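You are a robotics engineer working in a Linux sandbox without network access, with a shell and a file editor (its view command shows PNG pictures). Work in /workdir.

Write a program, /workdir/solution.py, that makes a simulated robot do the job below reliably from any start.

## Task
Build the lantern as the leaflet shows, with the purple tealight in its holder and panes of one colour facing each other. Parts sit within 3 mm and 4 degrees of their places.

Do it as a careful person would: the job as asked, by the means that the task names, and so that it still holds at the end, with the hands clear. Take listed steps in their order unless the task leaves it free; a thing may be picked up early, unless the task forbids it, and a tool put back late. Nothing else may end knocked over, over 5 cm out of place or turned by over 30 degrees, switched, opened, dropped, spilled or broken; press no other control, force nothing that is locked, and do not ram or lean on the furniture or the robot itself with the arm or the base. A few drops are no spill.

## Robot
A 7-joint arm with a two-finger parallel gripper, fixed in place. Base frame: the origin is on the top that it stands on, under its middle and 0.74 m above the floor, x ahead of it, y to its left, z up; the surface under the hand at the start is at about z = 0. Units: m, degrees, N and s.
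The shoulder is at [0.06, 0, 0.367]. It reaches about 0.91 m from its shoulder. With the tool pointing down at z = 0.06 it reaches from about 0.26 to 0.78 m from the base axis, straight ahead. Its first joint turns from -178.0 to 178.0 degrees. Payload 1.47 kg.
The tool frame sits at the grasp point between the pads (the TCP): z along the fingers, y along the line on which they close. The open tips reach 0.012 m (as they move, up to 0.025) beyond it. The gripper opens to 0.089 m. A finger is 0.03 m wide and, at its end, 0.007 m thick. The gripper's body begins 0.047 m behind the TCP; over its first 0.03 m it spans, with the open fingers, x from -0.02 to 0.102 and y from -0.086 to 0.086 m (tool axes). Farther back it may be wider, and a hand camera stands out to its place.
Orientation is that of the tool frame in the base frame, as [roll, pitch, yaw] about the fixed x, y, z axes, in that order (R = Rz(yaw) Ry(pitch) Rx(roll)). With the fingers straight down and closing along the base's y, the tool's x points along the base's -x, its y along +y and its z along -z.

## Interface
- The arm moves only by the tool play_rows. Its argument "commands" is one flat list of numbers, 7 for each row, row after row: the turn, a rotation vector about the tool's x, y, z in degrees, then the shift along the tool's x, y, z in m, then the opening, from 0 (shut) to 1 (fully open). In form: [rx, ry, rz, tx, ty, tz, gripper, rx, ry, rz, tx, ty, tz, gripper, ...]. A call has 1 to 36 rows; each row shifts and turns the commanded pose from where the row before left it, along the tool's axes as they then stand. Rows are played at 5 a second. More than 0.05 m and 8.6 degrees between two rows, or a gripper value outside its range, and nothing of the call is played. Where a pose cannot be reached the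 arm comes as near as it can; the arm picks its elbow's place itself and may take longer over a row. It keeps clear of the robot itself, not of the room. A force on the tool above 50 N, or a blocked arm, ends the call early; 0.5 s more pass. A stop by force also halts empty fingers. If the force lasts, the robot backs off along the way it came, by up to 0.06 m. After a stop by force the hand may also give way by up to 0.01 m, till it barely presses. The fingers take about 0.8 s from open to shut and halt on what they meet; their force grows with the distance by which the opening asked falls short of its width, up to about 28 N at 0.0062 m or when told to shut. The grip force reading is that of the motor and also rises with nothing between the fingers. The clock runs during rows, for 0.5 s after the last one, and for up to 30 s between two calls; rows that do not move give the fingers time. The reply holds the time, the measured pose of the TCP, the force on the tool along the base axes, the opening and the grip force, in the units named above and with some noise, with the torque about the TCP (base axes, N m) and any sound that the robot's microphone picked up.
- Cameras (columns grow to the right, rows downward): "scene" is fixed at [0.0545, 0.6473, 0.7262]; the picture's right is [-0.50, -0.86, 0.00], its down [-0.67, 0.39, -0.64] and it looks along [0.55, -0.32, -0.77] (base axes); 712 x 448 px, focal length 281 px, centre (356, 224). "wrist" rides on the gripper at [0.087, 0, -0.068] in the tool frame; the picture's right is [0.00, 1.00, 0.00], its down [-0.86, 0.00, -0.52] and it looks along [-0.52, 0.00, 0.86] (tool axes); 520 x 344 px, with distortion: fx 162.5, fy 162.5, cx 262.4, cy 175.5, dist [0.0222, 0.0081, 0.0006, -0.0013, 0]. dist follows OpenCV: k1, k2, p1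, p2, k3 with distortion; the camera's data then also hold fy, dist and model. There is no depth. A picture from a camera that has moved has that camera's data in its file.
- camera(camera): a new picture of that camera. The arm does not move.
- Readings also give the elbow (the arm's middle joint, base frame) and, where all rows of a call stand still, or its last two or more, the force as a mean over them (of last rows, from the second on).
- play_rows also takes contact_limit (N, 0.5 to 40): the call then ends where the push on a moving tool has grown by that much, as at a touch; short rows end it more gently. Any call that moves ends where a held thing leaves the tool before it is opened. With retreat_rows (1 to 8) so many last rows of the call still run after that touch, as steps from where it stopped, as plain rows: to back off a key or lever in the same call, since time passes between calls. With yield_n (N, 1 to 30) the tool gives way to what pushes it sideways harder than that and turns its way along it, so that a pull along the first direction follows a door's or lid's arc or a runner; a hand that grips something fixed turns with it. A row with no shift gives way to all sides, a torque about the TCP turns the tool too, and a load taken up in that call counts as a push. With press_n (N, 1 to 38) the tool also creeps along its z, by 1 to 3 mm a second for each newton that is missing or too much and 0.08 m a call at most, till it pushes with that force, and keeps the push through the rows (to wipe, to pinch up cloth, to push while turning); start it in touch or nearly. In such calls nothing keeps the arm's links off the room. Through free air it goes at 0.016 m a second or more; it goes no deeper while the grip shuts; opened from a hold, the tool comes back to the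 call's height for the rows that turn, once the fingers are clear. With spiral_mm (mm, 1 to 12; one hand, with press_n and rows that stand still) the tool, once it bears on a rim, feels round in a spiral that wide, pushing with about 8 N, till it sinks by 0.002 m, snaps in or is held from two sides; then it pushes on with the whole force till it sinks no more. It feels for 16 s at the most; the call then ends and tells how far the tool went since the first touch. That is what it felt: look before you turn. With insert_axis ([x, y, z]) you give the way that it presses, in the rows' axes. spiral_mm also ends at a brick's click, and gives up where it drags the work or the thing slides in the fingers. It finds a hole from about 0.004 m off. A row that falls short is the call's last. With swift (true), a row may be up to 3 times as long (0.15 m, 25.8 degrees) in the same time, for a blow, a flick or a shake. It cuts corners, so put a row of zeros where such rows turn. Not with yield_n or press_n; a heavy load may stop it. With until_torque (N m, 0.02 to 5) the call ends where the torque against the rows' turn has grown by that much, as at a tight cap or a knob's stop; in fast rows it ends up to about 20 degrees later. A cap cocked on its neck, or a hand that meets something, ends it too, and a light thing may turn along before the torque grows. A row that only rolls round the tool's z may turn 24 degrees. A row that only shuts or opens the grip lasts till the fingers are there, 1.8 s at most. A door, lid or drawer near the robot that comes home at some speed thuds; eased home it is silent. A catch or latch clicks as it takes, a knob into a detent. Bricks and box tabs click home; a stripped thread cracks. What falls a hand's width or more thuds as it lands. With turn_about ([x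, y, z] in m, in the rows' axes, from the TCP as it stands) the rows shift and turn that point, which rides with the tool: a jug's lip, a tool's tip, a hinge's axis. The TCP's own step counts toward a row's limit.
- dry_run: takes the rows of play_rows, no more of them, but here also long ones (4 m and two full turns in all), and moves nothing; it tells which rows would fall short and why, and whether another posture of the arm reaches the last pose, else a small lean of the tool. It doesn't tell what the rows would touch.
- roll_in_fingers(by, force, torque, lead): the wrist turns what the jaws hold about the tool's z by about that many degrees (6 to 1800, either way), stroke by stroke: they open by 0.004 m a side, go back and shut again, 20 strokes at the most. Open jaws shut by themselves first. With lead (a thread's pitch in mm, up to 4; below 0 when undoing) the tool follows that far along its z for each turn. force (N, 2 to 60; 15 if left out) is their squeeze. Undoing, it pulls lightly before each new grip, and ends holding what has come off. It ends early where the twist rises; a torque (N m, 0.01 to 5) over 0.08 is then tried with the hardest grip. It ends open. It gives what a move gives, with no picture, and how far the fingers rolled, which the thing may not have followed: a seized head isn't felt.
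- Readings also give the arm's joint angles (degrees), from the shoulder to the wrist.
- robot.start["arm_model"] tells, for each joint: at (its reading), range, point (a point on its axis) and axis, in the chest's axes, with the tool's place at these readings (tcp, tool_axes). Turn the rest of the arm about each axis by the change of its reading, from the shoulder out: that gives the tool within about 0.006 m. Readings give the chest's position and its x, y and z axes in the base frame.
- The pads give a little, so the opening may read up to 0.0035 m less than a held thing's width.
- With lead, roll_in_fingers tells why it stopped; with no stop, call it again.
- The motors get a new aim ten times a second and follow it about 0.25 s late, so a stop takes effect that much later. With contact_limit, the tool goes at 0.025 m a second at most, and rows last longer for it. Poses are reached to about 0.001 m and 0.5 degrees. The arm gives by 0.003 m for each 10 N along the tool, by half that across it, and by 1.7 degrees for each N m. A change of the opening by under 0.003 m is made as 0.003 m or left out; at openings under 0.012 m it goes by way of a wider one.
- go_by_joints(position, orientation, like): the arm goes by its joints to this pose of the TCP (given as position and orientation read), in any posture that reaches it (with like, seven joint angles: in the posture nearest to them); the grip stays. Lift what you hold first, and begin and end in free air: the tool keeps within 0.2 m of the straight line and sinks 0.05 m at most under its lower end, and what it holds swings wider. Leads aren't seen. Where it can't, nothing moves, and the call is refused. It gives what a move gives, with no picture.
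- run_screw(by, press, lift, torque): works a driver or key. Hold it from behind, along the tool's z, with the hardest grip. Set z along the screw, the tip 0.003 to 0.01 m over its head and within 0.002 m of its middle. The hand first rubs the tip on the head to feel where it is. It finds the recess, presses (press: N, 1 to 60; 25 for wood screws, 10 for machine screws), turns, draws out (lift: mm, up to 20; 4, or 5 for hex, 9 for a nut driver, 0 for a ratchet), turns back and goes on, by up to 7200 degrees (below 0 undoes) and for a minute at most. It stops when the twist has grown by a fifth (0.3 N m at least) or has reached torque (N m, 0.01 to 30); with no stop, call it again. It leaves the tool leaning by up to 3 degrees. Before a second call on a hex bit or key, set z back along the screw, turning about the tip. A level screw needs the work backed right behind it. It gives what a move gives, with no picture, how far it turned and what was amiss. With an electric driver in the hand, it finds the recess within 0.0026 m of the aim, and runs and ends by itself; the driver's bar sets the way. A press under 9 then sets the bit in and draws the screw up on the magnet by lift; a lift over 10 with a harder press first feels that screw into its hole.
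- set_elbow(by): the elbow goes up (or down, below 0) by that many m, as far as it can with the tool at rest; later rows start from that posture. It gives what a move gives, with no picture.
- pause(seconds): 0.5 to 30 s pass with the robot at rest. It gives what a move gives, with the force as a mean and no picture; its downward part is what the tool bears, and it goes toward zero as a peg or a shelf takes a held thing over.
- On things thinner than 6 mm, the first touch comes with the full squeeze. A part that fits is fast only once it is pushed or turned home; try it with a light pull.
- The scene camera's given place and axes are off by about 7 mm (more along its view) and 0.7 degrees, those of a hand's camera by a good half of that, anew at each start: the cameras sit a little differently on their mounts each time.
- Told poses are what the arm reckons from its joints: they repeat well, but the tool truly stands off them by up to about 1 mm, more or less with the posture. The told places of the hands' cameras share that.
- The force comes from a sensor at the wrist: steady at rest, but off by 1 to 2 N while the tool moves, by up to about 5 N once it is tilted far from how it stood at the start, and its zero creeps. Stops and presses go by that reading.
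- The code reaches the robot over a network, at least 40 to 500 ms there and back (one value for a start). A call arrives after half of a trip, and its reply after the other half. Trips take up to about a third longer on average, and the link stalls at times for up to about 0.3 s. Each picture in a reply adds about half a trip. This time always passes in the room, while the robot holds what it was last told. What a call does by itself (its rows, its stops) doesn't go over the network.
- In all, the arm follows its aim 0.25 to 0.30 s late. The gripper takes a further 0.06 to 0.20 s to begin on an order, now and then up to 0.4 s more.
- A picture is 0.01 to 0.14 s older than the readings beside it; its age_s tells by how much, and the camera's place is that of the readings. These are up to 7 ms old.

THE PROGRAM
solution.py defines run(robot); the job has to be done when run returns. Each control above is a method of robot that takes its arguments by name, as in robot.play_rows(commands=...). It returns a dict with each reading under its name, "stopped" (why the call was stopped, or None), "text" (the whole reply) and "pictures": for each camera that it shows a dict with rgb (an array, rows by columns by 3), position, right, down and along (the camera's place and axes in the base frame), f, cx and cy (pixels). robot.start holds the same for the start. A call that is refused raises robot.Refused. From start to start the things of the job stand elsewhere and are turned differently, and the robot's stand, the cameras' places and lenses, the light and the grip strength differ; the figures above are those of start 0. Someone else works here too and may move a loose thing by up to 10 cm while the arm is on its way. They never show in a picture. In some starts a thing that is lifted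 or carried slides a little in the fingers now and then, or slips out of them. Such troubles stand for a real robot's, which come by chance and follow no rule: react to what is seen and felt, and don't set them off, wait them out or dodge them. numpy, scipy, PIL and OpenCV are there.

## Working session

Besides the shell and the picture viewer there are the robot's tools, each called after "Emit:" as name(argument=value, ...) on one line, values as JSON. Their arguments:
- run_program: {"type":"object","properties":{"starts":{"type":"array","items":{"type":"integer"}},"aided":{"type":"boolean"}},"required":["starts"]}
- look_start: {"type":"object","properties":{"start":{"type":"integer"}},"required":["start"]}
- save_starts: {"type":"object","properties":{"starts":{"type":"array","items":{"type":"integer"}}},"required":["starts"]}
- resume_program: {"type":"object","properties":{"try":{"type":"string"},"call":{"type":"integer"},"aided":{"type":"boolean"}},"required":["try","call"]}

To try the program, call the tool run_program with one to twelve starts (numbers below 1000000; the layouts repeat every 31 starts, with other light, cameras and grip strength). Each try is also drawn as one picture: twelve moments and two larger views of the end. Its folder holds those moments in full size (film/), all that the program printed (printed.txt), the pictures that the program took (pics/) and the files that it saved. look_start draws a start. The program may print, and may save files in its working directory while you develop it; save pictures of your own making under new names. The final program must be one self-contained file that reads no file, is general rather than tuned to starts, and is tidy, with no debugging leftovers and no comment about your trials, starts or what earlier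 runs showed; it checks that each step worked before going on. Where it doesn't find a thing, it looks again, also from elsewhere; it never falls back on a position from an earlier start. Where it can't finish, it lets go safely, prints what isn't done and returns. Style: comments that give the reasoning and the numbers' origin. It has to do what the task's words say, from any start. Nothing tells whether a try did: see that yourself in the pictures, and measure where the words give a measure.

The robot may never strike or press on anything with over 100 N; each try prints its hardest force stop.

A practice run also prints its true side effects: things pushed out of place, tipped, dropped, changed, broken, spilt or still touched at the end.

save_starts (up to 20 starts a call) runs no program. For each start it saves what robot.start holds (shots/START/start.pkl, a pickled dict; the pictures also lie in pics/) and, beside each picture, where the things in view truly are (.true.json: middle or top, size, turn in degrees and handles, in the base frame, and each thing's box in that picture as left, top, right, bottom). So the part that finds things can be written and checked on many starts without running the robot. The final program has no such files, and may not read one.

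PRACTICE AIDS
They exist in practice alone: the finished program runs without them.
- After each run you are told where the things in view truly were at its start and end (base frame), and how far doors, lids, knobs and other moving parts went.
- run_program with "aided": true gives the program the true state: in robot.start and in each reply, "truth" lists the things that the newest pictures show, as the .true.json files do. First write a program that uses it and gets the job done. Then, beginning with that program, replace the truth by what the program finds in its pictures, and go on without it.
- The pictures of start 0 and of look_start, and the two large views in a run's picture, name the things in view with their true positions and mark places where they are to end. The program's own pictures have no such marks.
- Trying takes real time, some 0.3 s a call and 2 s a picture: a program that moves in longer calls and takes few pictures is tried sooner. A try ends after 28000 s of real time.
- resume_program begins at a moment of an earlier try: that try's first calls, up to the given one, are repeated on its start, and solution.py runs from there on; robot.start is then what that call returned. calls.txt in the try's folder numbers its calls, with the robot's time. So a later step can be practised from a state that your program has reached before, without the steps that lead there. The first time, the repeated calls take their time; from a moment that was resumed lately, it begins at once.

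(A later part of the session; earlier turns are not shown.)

Emit:
run_program(starts=[1], aided=true)

```text
start 1: the program ran to its end; ended at 55 s after 54 calls; force stops 0; side effects: none; picture: runs/003_start1/film.png
truly, at the start (base frame, m): lantern base middle [0.417, 0.108, 0.013], turned 149.0 degrees; corner post middle [0.754, 0.194, 0.076], turned 43.0 degrees; orange pane middle [0.339, -0.122, 0.062], turned -43.0 degrees; corner post middle [0.715, 0.158, 0.076], turned 133.0 degrees; green pane middle [0.265, -0.201, 0.062], turned -43.0 degrees; corner post middle [0.675, 0.121, 0.076], turned 43.0 degrees; orange pane middle [0.302, -0.162, 0.062], turned -43.0 degrees; corner post middle [0.635, 0.084, 0.076], turned 133.0 degrees; green pane middle [0.229, -0.241, 0.062], turned -43.0 degrees; candle holder middle [0.665, 0.22, 0.016], turned 122.0 degrees; purple tealight middle [0.614, 0.149, 0.017], turned -108.0 degrees; top frame middle [0.192, -0.098, 0.022], turned -133.0 degrees; chimney cap middle [0.636, 0.326, 0.032], turned -19.0 degrees; lantern leaflet middle [0.606, -0.216, 0.133], turned -135.0 degrees; pane board middle [0.23, -0.134, 0.014], turned -133.0 degrees; wax board middle [0.438, -0.34, 0.745], turned -135.0 degrees
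truly, at the end (base frame, m): lantern base middle [0.417, 0.108, 0.013], turned 149.0 degrees; corner post middle [0.754, 0.194, 0.076], turned 43.0 degrees; orange pane middle [0.339, -0.122, 0.062], turned -43.0 degrees; corner post middle [0.715, 0.158, 0.076], turned 133.0 degrees; green pane middle [0.265, -0.201, 0.062], turned -43.0 degrees; corner post middle [0.675, 0.121, 0.076], turned 43.0 degrees; orange pane middle [0.302, -0.162, 0.062], turned -43.0 degrees; corner post middle [0.635, 0.084, 0.076], turned 133.0 degrees; green pane middle [0.229, -0.241, 0.062], turned -43.0 degrees; candle holder middle [0.665, 0.22, 0.016], turned 122.0 degrees; purple tealight middle [0.614, 0.149, 0.017], turned -108.0 degrees; top frame middle [0.192, -0.098, 0.022], turned -133.0 degrees; chimney cap middle [0.636, 0.326, 0.032], turned -19.0 degrees; red wax disc middle [0.437, -0.239, 0.755], turned -135.0 degrees
J [-115.6, -101.1, 41.1, 126.1, 66.5, 135.0, 155.6] None []
go [0.675 0.121 0.16 ] -> [0.4016, 0.0076, 0.3281] [-179.7, 0.3, 137.9] F [0.2, -0.6, 0.4] gap 0.0889 0.0 t 35.0 J [-111.8, -105.9, 45.8, 131.6, 70.5, 132.7, 157.4] None []
go [0.675 0.121 0.2  ] -> [0.4017, 0.0076, 0.3685] [-179.7, 0.3, 137.8] F [0.1, -0.2, -0.1] gap 0.0889 0.0 t 36.4 J [-113.6, -99.4, 42.4, 126.2, 65.6, 132.8, 156.6] None []
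go [0.635 0.084 0.2  ] -> [0.363, -0.0306, 0.3681] [-179.9, 0.3, 137.8] F [0.0, -0.2, 0.0] gap 0.0889 0.1 t 37.5 J [-115.5, -98.9, 41.3, 132.0, 59.7, 130.6, 147.1] None []
go [0.635 0.084 0.16 ] -> [0.364, -0.0316, 0.3281] [-179.7, 0.2, 137.9] F [0.2, 0.2, -0.1] gap 0.0889 0.1 t 38.7 J [-111.8, -103.4, 46.3, 137.6, 64.0, 128.4, 148.9] None []
go [0.635 0.084 0.2  ] -> [0.3635, -0.0314, 0.369] [-179.7, 0.3, 137.8] F [0.0, -0.1, -0.1] gap 0.0889 0.0 t 40.0 J [-113.6, -97.1, 42.3, 132.1, 59.0, 128.5, 148.4] None []
go [0.665 0.22  0.2  ] -> [0.3862, 0.1052, 0.3674] [-179.7, 0.2, 138.2] F [0.1, -0.3, 0.0] gap 0.0889 0.1 t 42.3 J [-103.8, -104.8, 38.0, 125.3, 68.3, 140.0, 169.6] None []
go [0.614 0.149 0.2  ] -> [0.3392, 0.0329, 0.3681] [-179.7, 0.2, 138.2] F [0.1, -0.4, -0.2] gap 0.0889 0.0 t 44.6 J [-105.2, -102.8, 37.6, 134.6, 56.8, 134.5, 154.2] None []
go [0.636 0.326 0.2  ] -> [0.3486, 0.178, 0.367] [-179.7, 0.3, 138.2] F [0.0, -0.3, -0.1] gap 0.0889 0.1 t 46.6 J [-105.5, -113.7, 25.8, 124.0, 71.5, 155.0, 175.3] None []
go [ 0.339 -0.122  0.2  ] -> [0.2404, -0.0059, 0.3688] [-179.9, 0.2, 138.2] F [0.1, -0.4, 0.4] gap 0.0889 0.0 t 48.8 J [-104.8, -103.7, 29.0, 146.5, 39.2, 131.6, 138.0] None []
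go [ 0.339 -0.122  0.14 ] -> [0.2398, -0.0062, 0.3501] [-179.7, 0.2, 138.2] F [0.3, -0.1, -0.2] gap 0.0889 0.1 t 49.9 J [-103.7, -107.1, 30.8, 149.6, 41.1, 131.7, 138.4] None []
go [ 0.339 -0.122  0.2  ] -> [0.2404, -0.0061, 0.4099] [-179.8, 0.3, 138.2] F [0.7, -0.2, -0.8] gap 0.0889 0.2 t 51.2 J [-103.3, -95.1, 26.4, 139.9, 35.3, 129.7, 140.5] None []
go [ 0.192 -0.098  0.2  ] -> [0.1847, -0.0003, 0.4098] [-179.8, 0.3, 138.2] F [0.2, -0.1, -0.4] gap 0.0889 0.1 t 52.8 J [-75.7, -88.8, 19.9, 146.4, 23.1, 119.8, 158.6] None []
go [ 0.192 -0.098  0.14 ] -> [0.185, -0.0003, 0.4099] [-179.7, 0.2, 138.2] F [0.2, -0.2, -0.4] gap 0.0889 0.1 t 53.9 J [-75.8, -88.8, 20.0, 146.4, 23.1, 119.9, 158.5] None []
go [ 0.192 -0.098  0.2  ] -> [0.185, 0.0001, 0.4703] [-179.7, 0.3, 138.2] F [0.2, -0.2, -0.2] gap 0.0889 0.0 t 55.2 J [-81.2, -81.0, 17.2, 134.1, 20.6, 124.3, 155.4] None []
```

```bash
cd /workdir; ls runs/003_start1 runs/003_start1/pics; head -50 runs/003_start1/printed.txt | cut -c1-330; head -30 runs/003_start1/calls.txt | cut -c1-250
```

```text
runs/003_start1:
calls.txt
film
film.png
log.pkl
pics
printed.txt
solution.py

runs/003_start1/pics:
000_scene.json
000_scene.png
000_wrist.json
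000_wrist.png
002_wrist.json
002_wrist.png
005_wrist.json
005_wrist.png
007_wrist.json
007_wrist.png
009_wrist.json
009_wrist.png
012_wrist.json
012_wrist.png
014_wrist.json
014_wrist.png
016_wrist.json
016_wrist.png
020_wrist.json
020_wrist.png
022_wrist.json
022_wrist.png
024_wrist.json
024_wrist.png
029_wrist.json
029_wrist.png
034_wrist.json
034_wrist.png
038_wrist.json
038_wrist.png
043_wrist.json
043_wrist.png
046_wrist.json
046_wrist.png
049_wrist.json
049_wrist.png
051_wrist.json
051_wrist.png
053_wrist.json
053_wrist.png
056_wrist.json
056_wrist.png
059_wrist.json
059_wrist.png
061_wrist.json
061_wrist.png
135.0
go [ 0.4365 -0.2743  0.33  ] -> [0.4363, -0.274, 0.3303] [180.0, 0.0, 180.0] F [0.3, -0.4, -0.5] gap 0.0889 0.1 t 0.8 J [-38.9, -0.8, 2.8, 117.3, 0.0, 63.5, 143.9] None []
t: 0.8
position: [0.4363, -0.274, 0.3303]
orientation: [180.0, 0.0, 180.0]
force: [0.3, -0.4, -0.5]
wrist_torque: [0.04, 0.06, 0.0]
finger_gap: 0.0889
gripper_force: 0.1
joint angles: [-38.9, -0.8, 2.8, 117.3, 0.0, 63.5, 143.9]
elbow: [0.0992, -0.028, 0.6609]
joints allow a turn about the tool's z of: [30.0, -310.0]
chest position: [0.0, 0.0, 0.3668]
chest axes: [[1.0, 0.0, 0.0], [0.0, 1.0, 0.0], [0.0, 0.0, 1.0]]
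taken dict_keys(['stopped', 'text', 'taken', 'truth', 'pictures'])
go [ 0.6201 -0.0604  0.25  ] -> [0.6146, -0.0667, 0.2527] [-179.9, 24.2, 136.4] F [0.4, -0.2, 0.0] gap 0.0889 0.1 t 6.2 J [-111.2, -89.4, 78.6, 116.3, 86.1, 75.7, 175.4] None []
go [ 0.5353 -0.1453  0.25  ] -> [0.5324, -0.1538, 0.2535] [-179.8, 24.2, 136.5] F [0.3, 0.4, 0.1] gap 0.0889 0.0 t 8.7 J [-111.9, -87.6, 77.6, 131.4, 88.4, 75.0, 158.7] None []
go [ 0.4504 -0.2301  0.25  ] -> [0.4495, -0.2409, 0.2543] [180.0, 24.2, 136.4] F [0.2, -0.5, 0.3] gap 0.0889 0.1 t 10.2 J [-119.7, -84.0, 75.8, 140.8, 90.4, 75.3, 140.4] None []
go [ 0.5848 -0.0251  0.18  ] -> [0.5696, -0.0436, 0.1878] [-179.8, 24.2, 136.8] F [-0.3, 0.2, 0.1] gap 0.0889 0.1 t 13.3 J [-100.1, -92.0, 86.9, 127.7, 91.5, 69.5, 175.1] None []
go [ 0.4999 -0.1099  0.18  ] -> [0.4887, -0.13, 0.1889] [-179.8, 24.2, 136.9] F [-0.1, 0.2, -0.2] gap 0.0889 0.1 t 15.8 J [-101.0, -89.9, 86.9, 142.8, 96.2, 69.2, 157.8] None []
go [ 0.4151 -0.1948  0.18  ] -> [0.4061, -0.2178, 0.1889] [-179.9, 24.2, 136.8] F [0.1, 0.0, 0.2] gap 0.0889 0.1 t 17.5 J [-110.8, -87.8, 85.3, 152.3, 100.9, 71.9, 137.5] None []
go [ 0.4151 -0.1948  0.3   ] -> [0.4071, -0.2185, 0.3091] [-179.8, 24.3, 136.8] F [0.0, -0.1, 0.0] gap 0.0889 0.0 t 19.2 J [-114.0, -84.2, 63.4, 145.8, 79.9, 80.9, 139.9] None []
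go [0.417 0.108 0.2  ] -> [0.3988, 0.0646, 0.2174] [-179.7, 0.9, 137.0] F [0.2, 0.2, -0.2] gap 0.0889 0.1 t 21.5 J [-88.8, -115.9, 64.4, 143.3, 86.1, 124.7, 175.6] None []
go [0.417 0.108 0.1  ] -> [0.399, 0.0629, 0.2069] [-179.8, 0.7, 137.5] F [0.1, -0.2, 0.3] gap 0.0889 0.1 t 22.6 J [-87.8, -116.4, 66.5, 144.1, 87.9, 124.0, 175.4] None []
go [0.417 0.108 0.06 ] -> [0.3988, 0.0616, 0.1977] [-180.0, 0.2, 137.5] F [-0.1, -0.1, 0.3] gap 0.0889 0.0 t 23.7 J [-86.8, -115.8, 68.8, 144.7, 88.9, 122.7, 175.6] None []
go [0.417 0.108 0.2  ] -> [0.3983, 0.0612, 0.3384] [-180.0, 0.3, 137.5] F [0.0, -0.2, -0.2] gap 0.0889 0.0 t 25.6 J [-95.5, -95.8, 50.1, 131.1, 65.8, 122.9, 170.7] None []
go [0.754 0.194 0.2  ] -> [0.4775, 0.0859, 0.3368] [-179.7, 0.3, 137.8] F [0.2, -0.1, 0.1] gap 0.0889 0.1 t 27.1 J [-122.4, -111.9, 36.0, 115.9, 90.3, 146.6, 175.2] None []
go [0.754 0.194 0.16 ] -> [0.4765, 0.0845, 0.3276] [-179.7, 0.3, 137.9] F [0.2, -0.3, -0.5] gap 0.0889 0.1 t 28.0 J [-125.4, -115.7, 33.2, 117.4, 93.9, 150.0, 175.5] None []
go [0.754 0.194 0.2  ] -> [0.4762, 0.0849, 0.3679] [-179.7, 0.2, 137.9] F [0.2, -0.1, -0.1] gap 0.0889 0.1 t 29.4 J [-122.3, -105.8, 35.6, 111.9, 85.6, 145.6, 173.6] None []
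go [0.715 0.158 0.2  ] -> [0.4395, 0.0472, 0.368] [-179.9, 0.3, 137.8] F [0.1, -0.4, 0.0] gap 0.0889 0.0 t 30.4 J [-123.4, -107.5, 34.6, 118.9, 77.8, 145.9, 162.5] None []
go [0.715 0.158 0.16 ] -> [0.4397, 0.0469, 0.328] [-179.7, 0.2, 137.8] F [0.4, -0.4, 0.2] gap 0.0889 0.1 t 31.5 J [-115.1, -109.2, 43.1, 124.6, 79.0, 138.7, 165.8] None []
go [0.715 0.158 0.2  ] -> [0.4396, 0.0469, 0.3681] [-179.7, 0.3, 137.9] F [-0.1, -0.2, -0.1] gap 0.0889 0.0 t 32.9 J [-114.7, -100.9, 41.9, 119.5, 73.2, 136.4, 165.4] None []
go [0.675 0.121 0.2  ] -> [0.4021, 0.0075, 0.3679] [-179.8, 0.3, 137.8] F [0.1, -0.1, 0.3] gap 0.0889 0.0 t 33.9 J [-115.6, -101.1, 41.1, 126.1, 66.5, 135.0, 155.6] None []
go [0.675 0.121 0.16 ] -> [0.4016, 0.0076, 0.3281] [-179.7, 0.3, 137.9] F [0.2, -0.6, 0.4] gap 0.0889 0.0 t 35.0 J [-111.8, -105.9, 45.8, 131.6, 70.5, 132.7, 157.4] None []
go [0.675 0.121 0.2  ] -> [0.4017, 0.0076, 0.3685] [-179.7, 0.3, 137.8] F [0.1, -0.2, -0.1] gap 0.0889 0.0 t 36.4 J [-113.6, -99.4, 42.4, 126.2, 65.6, 132.8, 156.6] None []
go [0.635 0.084 0.2  ] -> [0.363, -0.0306, 0.3681] [-179.9, 0.3, 137.8] F [0.0, -0.2, 0.0] gap 0.0889 0.1 t 37.5 J [-115.5, -98.9, 41.3, 132.0, 59.7, 130.6, 147.1] None []
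go [0.635 0.084 0.16 ] -> [0.364, -0.0316, 0.3281] [-179.7, 0.2, 137.9] F [0.2, 0.2, -0.1] gap 0.0889 0.1 t 38.7 J [-111.8, -103.4, 46.3, 137.6, 64.0, 128.4, 148.9] None []
go [0.635 0.084 0.2  ] -> [0.3635, -0.0314, 0.369] [-179.7, 0.3, 137.8] F [0.0, -0.1, -0.1] gap 0.0889 0.0 t 40.0 J [-113.6, -97.1, 42.3, 132.1, 59.0, 128.5, 148.4] None []
go [0.665 0.22  0.2  ] -> [0.3862, 0.1052, 0.3674] [-179.7, 0.2, 138.2] F [0.1, -0.3, 0.0] gap 0.0889 0.1 t 42.3 J [-103.8, -104.8, 38.0, 125.3, 68.3, 140.0, 169.6] None []
go [0.614 0.149 0.2  ] -> [0.3392, 0.0329, 0.3681] [-179.7, 0.2, 138.2] F [0.1, -0.4, -0.2] gap 0.0889 0.0 t 44.6 J [-105.2, -102.8, 37.6, 134.6, 56.8, 134.5, 154.2] None []
go [0.636 0.326 0.2  ] -> [0.3486, 0.178, 0.367] [-179.7, 0.3, 138.2] F [0.0, -0.3, -0.1] gap 0.0889 0.1 t 46.6 J [-105.5, -113.7, 25.8, 124.0, 71.5, 155.0, 175.3] None []
go [ 0.339 -0.122  0.2  ] -> [0.2404, -0.0059, 0.3688] [-179.9, 0.2, 138.2] F [0.1, -0.4, 0.4] gap 0.0889 0.0 t 48.8 J [-104.8, -103.7, 29.0, 146.5, 39.2, 131.6, 138.0] None []
go [ 0.339 -0.122  0.14 ] -> [0.2398, -0.0062, 0.3501] [-179.7, 0.2, 138.2] F [0.3, -0.1, -0.2] gap 0.0889 0.1 t 49.9 J [-103.7, -107.1, 30.8, 149.6, 41.1, 131.7, 138.4] None []
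go [ 0.339 -0.122  0.2  ] -> [0.2404, -0.0061, 0.4099] [-179.8, 0.3, 138.2] F [0.7, -0.2, -0.8] gap 0.0889 0.2 t 51.2 J [-103.3, -95.1, 26.4, 139.9, 35.3, 129.7, 140.5] None []
go [ 0.192 -0.098  0.2  ] -> [0.1847, -0.0003, 0.4098] [-179.8, 0.3, 138.2] F [0.2, -0.1, -0.4] gap 0.0889 0.1 t 52.8 J [-75.7, -88.8, 19.9, 146.4, 23.1, 119.8, 158.6] None []
go [ 0.192 -0.098  0.14 ] -> [0.185, -0.0003, 0.4099] [-179.7, 0.2, 138.2] F [0.2, -0.2, -0.4] gap 0.0889 0.1 t 53.9 J [-75.8, -88.8, 20.0, 146.4, 23.1, 119.9, 158.5] None []
go [ 0.192 -0.098  0.2  ] -> [0.185, 0.0001, 0.4703] [-179.7, 0.3, 138.2] F [0.2, -0.2, -0.2] gap 0.0889 0.0 t 55.2 J [-81.2, -81.0, 17.2, 134.1, 20.6, 124.3, 155.4] None []
1 0.8 s play_rows
2 1.0 s camera
3 6.2 s play_rows
4 6.3 s camera
5 8.7 s play_rows
6 8.8 s camera
7 10.2 s play_rows
8 10.3 s camera
9 13.3 s play_rows
10 13.4 s camera
11 15.8 s play_rows
12 16.0 s camera
13 17.5 s play_rows
14 17.7 s camera
15 19.2 s play_rows
16 21.5 s play_rows
17 21.7 s camera
18 22.6 s play_rows
19 22.8 s camera
20 23.7 s play_rows
21 23.9 s camera
22 25.6 s play_rows
23 27.1 s play_rows
24 28.0 s play_rows
25 28.2 s camera
26 29.4 s play_rows
27 30.4 s play_rows
28 31.5 s play_rows
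29 31.7 s camera
30 32.9 s play_rows
```

View /workdir/runs/003_start1/film.png

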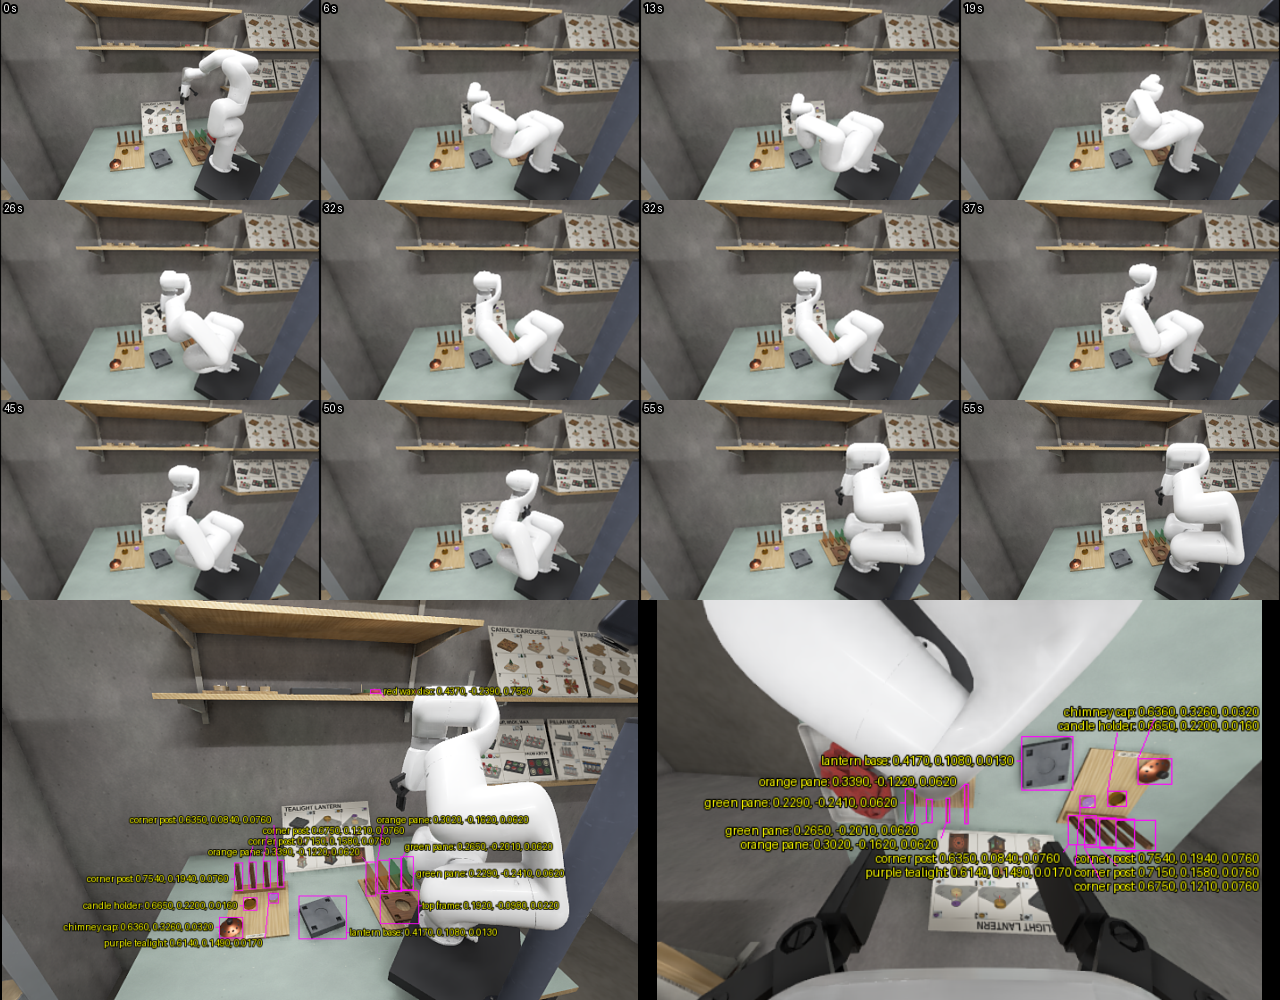

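```bash
cd /workdir; cat > tmp/show.py <<'E'
import sys,cv2,numpy as np,pickle
def sheet(ims,cols,out,scale=1):
    ims=[cv2.resize(i,None,fx=scale,fy=scale,interpolation=cv2.INTER_CUBIC) for i in ims]
    h=max(i.shape[0] for i in ims);w=max(i.shape[1] for i in ims)
    ims=[np.pad(i,((0,h-i.shape[0]),(0,w-i.shape[1]),(0,0))) for i in ims]
    while len(ims)%cols: ims.append(np.zeros_like(ims[0]))
    cv2.imwrite(out,np.vstack([np.hstack(ims[i:i+cols]) for i in range(0,len(ims),cols)]))
E
python3 -c "
import sys;sys.path.insert(0,'tmp')
from show import *
L=pickle.load(open('runs/003_start1/log.pkl','rb'))
sheet([l[1]['pictures']['wrist']['rgb'][::-1,::-1,::-1] for l in L[1:7]],2,'tmp/a.png',1.7)
print(L[1][1]['truth'][0])
"
```

```text
{'name': 'lantern base', 'centre': [0.417, 0.108, 0.013], 'size': [0.126, 0.126, 0.026], 'yaw': 149.0, 'tilt': 0, 'foot_top_z': [0.0, 0.026]}
```

View /workdir/tmp/a.png

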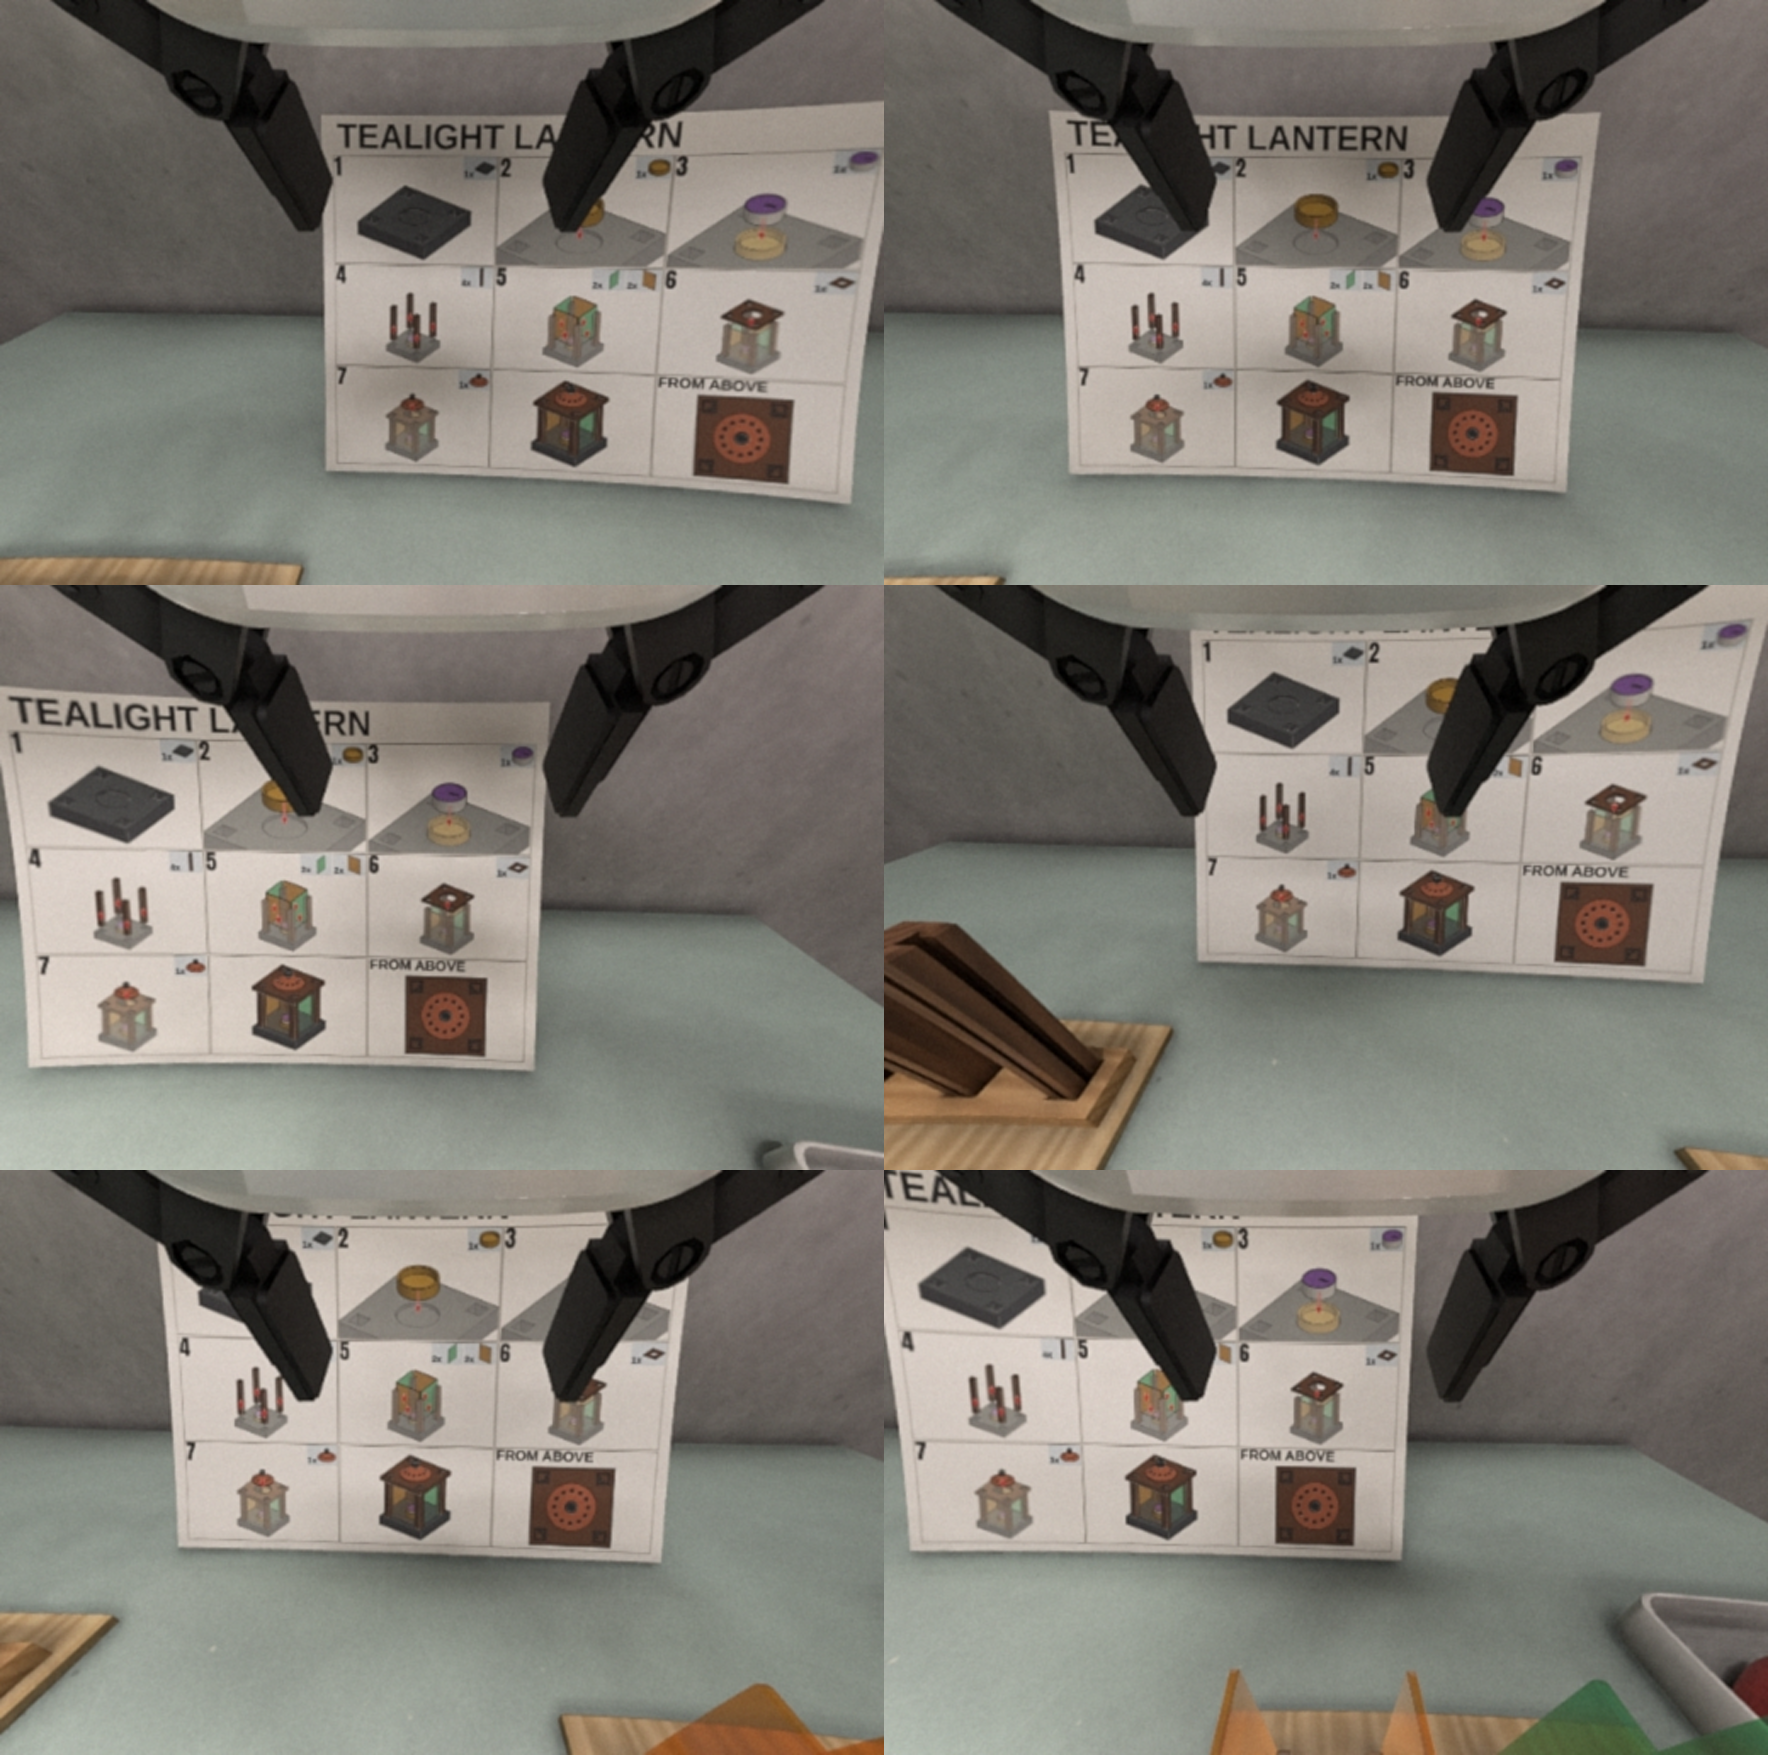

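```bash
cd /workdir; cat > lib0.py <<'E'
import numpy as np, cv2, pickle
from scipy.spatial.transform import Rotation as Rot
def Rof(r): return Rot.from_euler('xyz', r['orientation'], degrees=True).as_matrix()
def Rz(a): return Rot.from_euler('z',a,degrees=True).as_matrix()
def Ry(a): return Rot.from_euler('y',a,degrees=True).as_matrix()
def Rx(a): return Rot.from_euler('x',a,degrees=True).as_matrix()
def wrap(a,m=360): return (a+m/2)%m-m/2
DOWN=np.diag([1.,-1,-1])
def down(h,pitch=0): return Rz(h)@DOWN@Ry(pitch)
def head(R): return np.degrees(np.arctan2(R[0,1],-R[1,1]))
def az(p): return np.degrees(np.arctan2(p[1],p[0]-0.06))
def u(a): return np.array([np.cos(np.radians(a)),np.sin(np.radians(a)),0])
class Arm:
    def __init__(s,robot):
        s.r=robot; s.last=robot.start; s.g=1.0; s.log=[]
    @property
    def p(s): return np.array(s.last['position'])
    @property
    def R(s): return Rof(s.last)
    def rows(s,p,R,g,step,ang):
        p0,R0=s.p,s.R
        h0,h1=head(R0),head(R)
        j0=s.last['joint angles'][6]
        dh=wrap(h1-h0)
        j1=j0+wrap(az(p)-az(p0))-dh
        if abs(dh)>20:
            if j1>178: dh+=360
            if j1<-178: dh-=360
        T0=Rz(-h0)@R0; T1=Rz(-h1)@R
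        rv=Rot.from_matrix(T0.T@T1).as_rotvec()
        n=max(1,int(np.ceil(max(np.linalg.norm(p-p0)/step,(abs(dh)+np.degrees(np.linalg.norm(rv)))/ang))))
        out=[];Rc=R0
        for i in range(1,n+1):
            Rn=Rz(h0+dh*i/n)@T0@Rot.from_rotvec(rv*i/n).as_matrix()
            out.append(list(Rot.from_matrix(Rc.T@Rn).as_rotvec(degrees=True))+list(Rc.T@((p-p0)/n))+[g])
            Rc=Rn
        return out
    def go(s,p=None,R=None,g=None,step=0.04,ang=8.0,hold=0,**kw):
        p=s.p if p is None else np.array(p,float); R=s.R if R is None else R
        if g is not None: s.g=g
        rows=s.rows(p,R,s.g,step,ang)
        rows+=[[0]*6+[s.g]]*hold
        for i in range(0,len(rows),36):
            s.last=s.r.play_rows(commands=[float(x) for r in rows[i:i+36] for x in r],**kw)
            if s.last['stopped']: break
        l=s.last
        print('go',np.round(p,4),'err',np.round((s.p-p)*1000,1),np.round(Rot.from_matrix(R.T@s.R).as_rotvec(degrees=True),1),'F',l['force'],'gap',l['finger_gap'],l['gripper_force'],'t',l['t'],'J',np.round(l['joint angles']).astype(int).tolist(),l['stopped'])
        return l
    def pic(s,name='',cam='wrist'):
        r=s.r.camera(camera=cam)
        s.log.append((name,r,s.last))
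        return r
    def save(s): pickle.dump(s.log,open('log.pkl','wb'))
def things(r,name): return [t for t in r['truth'] if t['name']==name]
E
cat > tmp/ex1.py <<'E'
def run(robot):
    a=Arm(robot)
    S=robot.start
    a.go([a.p[0],a.p[1],0.33])
    B=things(S,'lantern base')[0]
    def look(c,h,d,name,pitch=31.3,safe=0.22):
        # camera at distance d from c along its axis
        R=down(h,pitch)
        al=R@np.array([-0.52,0,0.855])
        p=np.array(c)-al*d-R@np.array([0.087,0,-0.068])
        if np.linalg.norm((p-a.p)[:2])>0.05 or abs(wrap(head(a.R)-h))>10:
            a.go([a.p[0],a.p[1],max(safe,a.p[2])]); a.go([p[0],p[1],max(safe,p[2])],R)
        a.go(p,R); a.go(p,R); a.pic(name)
    c=np.array(B['centre']);c[2]=0.026
    h=B['yaw']-180
    look(c,h,0.2,'base',0);look(c,h,0.13,'base',0);look(c,h,0.11,'base',15);look(c,h,0.12,'base',31.3);look(c,h,0.075,'base',31.3)
    look(c,h+90,0.13,'base',0)
    Ps=things(S,'corner post')
    for P in Ps:
        c=np.array(P['centre']);c[2]=0.141
        look(c,P['yaw']%90+90,0.05,'post',31.3)
    c=np.array(Ps[3]['centre']);c[2]=0.141
    look(c,Ps[3]['yaw']%90+90,0.13,'post',0)
    look(c,Ps[3]['yaw']%90-90,0.13,'post',0)
    for n in ('candle holder','purple tealight','chimney cap'):
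        c=np.array(things(S,n)[0]['centre'])
        look(c,45,0.15,n,0)
        look(c,45,0.10,n,20)
    P=things(S,'orange pane')[0]
    c=np.array(P['centre']);c[2]=0.114
    look(c,P['yaw'],0.14,'pane',0)
    look(c,P['yaw']+90,0.14,'pane',0)
    P=things(S,'top frame')[0]
    c=np.array(P['centre'])
    look(c,P['yaw']+180,0.25,'frame',0)
    look(c,P['yaw']+180,0.14,'frame',0)
    look(c,P['yaw']+180,0.12,'frame',31)
    a.go([a.p[0],a.p[1],0.22])
    a.save()
E
cat lib0.py tmp/ex1.py > solution.py
```

```text
(no output)
```

Emit:
run_program(starts=[1], aided=true)

```text
start 1: the program ran to its end; ended at 117 s after 99 calls; force stops 2, the hardest at 89 N; side effects: none; picture: runs/004_start1/film.png
truly, at the start (base frame, m): lantern base middle [0.417, 0.108, 0.013], turned 149.0 degrees; corner post middle [0.754, 0.194, 0.076], turned 43.0 degrees; orange pane middle [0.339, -0.122, 0.062], turned -43.0 degrees; corner post middle [0.715, 0.158, 0.076], turned 133.0 degrees; green pane middle [0.265, -0.201, 0.062], turned -43.0 degrees; corner post middle [0.675, 0.121, 0.076], turned 43.0 degrees; orange pane middle [0.302, -0.162, 0.062], turned -43.0 degrees; corner post middle [0.635, 0.084, 0.076], turned 133.0 degrees; green pane middle [0.229, -0.241, 0.062], turned -43.0 degrees; candle holder middle [0.665, 0.22, 0.016], turned 122.0 degrees; purple tealight middle [0.614, 0.149, 0.017], turned -108.0 degrees; top frame middle [0.192, -0.098, 0.022], turned -133.0 degrees; chimney cap middle [0.636, 0.326, 0.032], turned -19.0 degrees; lantern leaflet middle [0.606, -0.216, 0.133], turned -135.0 degrees; pane board middle [0.23, -0.134, 0.014], turned -133.0 degrees; wax board middle [0.438, -0.34, 0.745], turned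 -135.0 degrees
truly, at the end (base frame, m): lantern base middle [0.417, 0.108, 0.013], turned 149.0 degrees; corner post middle [0.722, 0.152, 0.076], turned 35.0 degrees; orange pane middle [0.339, -0.122, 0.062], turned -43.0 degrees; corner post middle [0.678, 0.121, 0.076], turned 125.0 degrees; green pane middle [0.265, -0.201, 0.062], turned -43.0 degrees; corner post middle [0.637, 0.084, 0.076], turned 35.0 degrees; orange pane middle [0.302, -0.162, 0.062], turned -43.0 degrees; corner post middle [0.589, 0.059, 0.076], turned 126.0 degrees; green pane middle [0.229, -0.241, 0.062], turned -43.0 degrees; candle holder middle [0.636, 0.189, 0.016], turned 115.0 degrees; purple tealight middle [0.578, 0.125, 0.017], turned -115.0 degrees; top frame middle [0.192, -0.098, 0.022], turned -133.0 degrees; chimney cap middle [0.621, 0.298, 0.032], turned -27.0 degrees; pane board middle [0.23, -0.134, 0.014], turned -133.0 degrees; red t-shirt middle [0.115, -0.337, 0.027], its own corners (two of the hem, then the upper outer ends) [[0.042, -0.373, 0.005], [0.097, -0.209, 0.006], [0.179, -0.31, 0.005], [0.109, -0.361, 0.005]], the middle of its top edge [0.181, -0.309, 0.006], 19% lying open; plastic tray middle [0.092, -0.332, 0.018], turned -135.0 degrees
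0.  -0.1  0. ] F [0.4, 0.4, -0.2] gap 0.0889 0.0 t 96.4 J [44, -47, -75, 160, -59, 55, 63] None
go [ 0.3286 -0.1123  0.1657] err [0.9 0.4 0.5] [ 0.1 -0.   0. ] F [0.3, 0.1, 0.1] gap 0.0889 0.1 t 97.3 J [45, -46, -75, 159, -59, 55, 63] None
go [ 0.3295 -0.1119  0.22  ] err [ 0.  -0.1 -0.1] [-0.   0.1 -0. ] F [0.0, -0.2, -0.1] gap 0.0889 0.1 t 98.8 J [40, -53, -63, 157, -51, 66, 60] None
go [ 0.3293 -0.1324  0.22  ] err [ 0.6  0.2 -0.5] [ 0.3  0.1 -0. ] F [0.0, 0.0, -0.3] gap 0.0889 0.0 t 101.9 J [48, -69, -69, 153, -62, 80, -25] None
go [ 0.3293 -0.1324  0.1657] err [-0.8  0.1 -0.5] [-0.1 -0.1 -0. ] F [0.1, -0.1, -0.4] gap 0.0889 0.1 t 103.0 J [49, -68, -80, 156, -72, 74, -22] None
go [ 0.3293 -0.1324  0.1657] err [ 0.1 -0.8  1. ] [-0.2 -0.   0.1] F [0.1, 0.1, 0.0] gap 0.0889 0.1 t 103.8 J [49, -68, -80, 156, -72, 74, -22] None
go [ 0.3294 -0.1332  0.22  ] err [ 0.4  0.7 -0.2] [0. 0. 0.] F [0.4, 0.1, -0.2] gap 0.0889 0.0 t 105.3 J [47, -69, -69, 154, -62, 80, -24] None
go [ 0.2213 -0.0666  0.22  ] err [-0.1 -1.2  0. ] [-0.2 -0.3 -0.4] F [0.6, -0.2, -0.7] gap 0.0889 0.1 t 106.8 J [24, -89, -50, 175, -51, 92, -27] None
go [ 0.2213 -0.0666  0.1677] err [-0.5  1.2  0.1] [ 0.3  0.1 -0. ] F [-0.2, 0.4, -0.3] gap 0.0889 0.1 t 107.9 J [19, -84, -65, 180, -65, 84, -28] None
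go [ 0.2213 -0.0666  0.1677] err [0.2 0.1 0.4] [0.1 0.2 0.1] F [0.1, 0.1, -0.3] gap 0.0889 0.1 t 108.8 J [19, -84, -65, 180, -65, 84, -28] None
go [ 0.2215 -0.0665  0.22  ] err [ 0.2 -0.1  0.3] [-0.1 -0.1  0. ] F [0.4, 0.0, -0.1] gap 0.0889 0.0 t 110.3 J [24, -89, -51, 175, -50, 92, -26] None
go [ 0.1823 -0.1084  0.22  ] err [ 0.3  0.2 -0.2] [ 0.1  0.4 -0. ] F [0.4, 0.0, -0.3] gap 0.0889 0.1 t 111.4 J [9, -100, -53, 176, -53, 102, -41] None
go [ 0.1823 -0.1084  0.0737] err [ 0.5 -1.5 85.5] [ 0.4 -0.1  0.1] F [0.6, -0.2, -0.5] gap 0.0889 0.1 t 112.5 J [6, -115, -81, 181, -80, 115, -40] None
go [ 0.1823 -0.1084  0.0737] err [ 1.9 -2.6 77. ] [ 0.4 -0.3  0.1] F [0.3, -0.3, 0.2] gap 0.0889 0.0 t 113.4 J [4, -116, -85, 181, -85, 116, -41] None
go [ 0.1655 -0.1265  0.039 ] err [ 18.7  15.1 110.5] [  0.8 -30.7   0.3] F [0.8, -0.1, -0.1] gap 0.0889 0.1 t 114.5 J [4, -116, -86, 181, -85, 116, -42] None
go [ 0.1655 -0.1265  0.039 ] err [ 18.2  14.3 109. ] [  0.6 -30.    0.3] F [0.2, 0.0, -0.6] gap 0.0889 0.0 t 115.4 J [2, -116, -87, 181, -86, 115, -44] None
go [ 0.1837 -0.1122  0.22  ] err [ 0.5 -0.2 -0.2] [-0.2 -0.1  0. ] F [0.2, 0.2, -0.2] gap 0.0889 0.1 t 116.7 J [16, -107, -56, 174, -57, 110, -36] None
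```

```bash
cd /workdir; grep -n -v "None$" runs/004_start1/printed.txt | cut -c1-400; awk 'NR%4==0' runs/004_start1/printed.txt | head -16| cut -c1-200;  python3 -c "
import sys;sys.path.insert(0,'tmp')
from show import *
L=pickle.load(open('runs/004_start1/log.pkl','rb'))
print([l[0] for l in L])
I=[l[1]['pictures']['wrist']['rgb'][:,:,::-1] for l in L]
sheet(I[:6],2,'tmp/a.png',1.5)
sheet(I[6:12],2,'tmp/b.png',1.5)
sheet(I[12:],3,'tmp/c.png',1.1)
"
```

```text
12:go [ 0.3836  0.1281 -0.0022] err [-0.4  0.9 40.4] [-0.1 -0.1 -0.1] F [-0.9, 0.3, 2.1] gap 0.0889 0.6 t 16.8 J [98, 51, -61, 155, -47, -16, 129] stopped in row 2: the force on the tool passed its limit at 77 N (the readings are from after the stop); the commanded pose is now the measured one
13:go [ 0.3836  0.1281 -0.0022] err [-2.6  4.1 38.4] [-0.1 -0.1 -0.1] F [-1.4, 1.4, 2.6] gap 0.0889 0.1 t 18.0 J [98, 51, -60, 155, -46, -16, 129] stopped in row 2: the force on the tool passed its limit at 89 N (the readings are from after the stop); the commanded pose is now the measured one
go [0.4316 0.0992 0.129 ] err [-0.7  0.3 -0.7] [-0.2 -0.1 -0. ] F [0.2, -0.1, 0.2] gap 0.0889 0.0 t 7.5 J [-4, 8, 18, 147, -6, 26, 50] None
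go [0.3865 0.1263 0.0434] err [-0.7 -0.4  0.1] [-0.2 -0.1 -0.3] F [0.4, -0.1, -0.1] gap 0.0889 0.0 t 12.2 J [56, 27, -37, 152, -59, -4, 114] None
go [ 0.3836  0.1281 -0.0022] err [-0.4  0.9 40.4] [-0.1 -0.1 -0.1] F [-0.9, 0.3, 2.1] gap 0.0889 0.6 t 16.8 J [98, 51, -61, 155, -47, -16, 129] stopped in row 2: the force on the tool passed its limit
go [0.407  0.0914 0.0691] err [-0.5  0.4 -0.3] [0.  0.  0.2] F [0.4, -0.6, -0.3] gap 0.0889 0.0 t 25.3 J [153, -22, -146, 148, -42, 18, -13] None
go [0.7806 0.1655 0.0877] err [-62.1 -11.9 128. ] [-5.7 -5.  10.8] F [0.2, -0.5, 0.1] gap 0.0889 0.2 t 34.0 J [175, -76, -130, 25, -23, 96, -106] None
go [0.7416 0.1295 0.0877] err [-22.4  21.7 121.3] [-5.7 -4.5  9.1] F [0.4, -0.4, 0.3] gap 0.0889 0.1 t 38.0 J [175, -77, -130, 23, -23, 96, -109] None
go [0.7016 0.0925 0.0877] err [ 5.4 23.5 54.5] [-2.7 -2.   3.3] F [0.6, -0.4, 0.6] gap 0.0889 0.0 t 42.3 J [172, -82, -131, 24, -23, 96, -119] None
go [0.6616 0.0555 0.0877] err [-0.1  0.3  0.5] [ 0.2 -0.1 -0.1] F [0.2, -0.1, 0.3] gap 0.0889 0.1 t 49.3 J [152, -79, -123, 55, -32, 86, -121] None
go [0.6478 0.0697 0.22  ] err [-0.1 -0.6 -0.7] [-0.2 -0.1 -0.4] F [-0.1, 0.0, -0.3] gap 0.0889 0.0 t 54.7 J [143, -46, -122, 93, -42, 66, -102] None
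go [0.6226 0.0974 0.22  ] err [-0.6 -0.5  0.6] [ 0.3 -0.   0. ] F [0.5, 0.1, 0.1] gap 0.0889 0.1 t 63.1 J [152, -33, -135, 100, -27, 58, 74] None
go [0.6375 0.1925 0.0205] err [2.3 2.2 5.1] [-0.2 -0.2 -0.2] F [1.2, 2.4, 6.4] gap 0.0892 1.2 t 70.2 J [156, -63, -139, 101, -68, 22, 12] None
go [0.6076 0.1426 0.0772] err [-0.4 -0.9 -0. ] [-0.3 -0.2 -0. ] F [0.3, 0.3, -0.2] gap 0.0889 0.0 t 75.8 J [152, -56, -130, 101, -55, 52, 3] None
go [0.5894 0.1206 0.22  ] err [ -3.9 -15.1 -30. ] [4.3 0.3 2.4] F [-0.1, -0.5, -0.4] gap 0.0889 0.1 t 81.0 J [120, -44, -110, 124, -51, 33, -4] None
go [0.6085 0.2985 0.0365] err [ 0.1 -0.   0. ] [-0.  -0.2  0.4] F [0.0, -0.1, -0.1] gap 0.0889 0.0 t 88.8 J [162, -68, -130, 98, -80, 31, 29] None
go [ 0.3286 -0.1123  0.1657] err [-0.8 -0.4  0.1] [ 0.  -0.1  0. ] F [0.4, 0.4, -0.2] gap 0.0889 0.0 t 96.4 J [44, -47, -75, 160, -59, 55, 63] None
go [ 0.3293 -0.1324  0.1657] err [-0.8  0.1 -0.5] [-0.1 -0.1 -0. ] F [0.1, -0.1, -0.4] gap 0.0889 0.1 t 103.0 J [49, -68, -80, 156, -72, 74, -22] None
['base', 'base', 'base', 'base', 'base', 'base', 'post', 'post', 'post', 'post', 'post', 'post', 'candle holder', 'candle holder', 'purple tealight', 'purple tealight', 'chimney cap', 'chimney cap', 'pane', 'pane', 'frame', 'frame', 'frame']
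```

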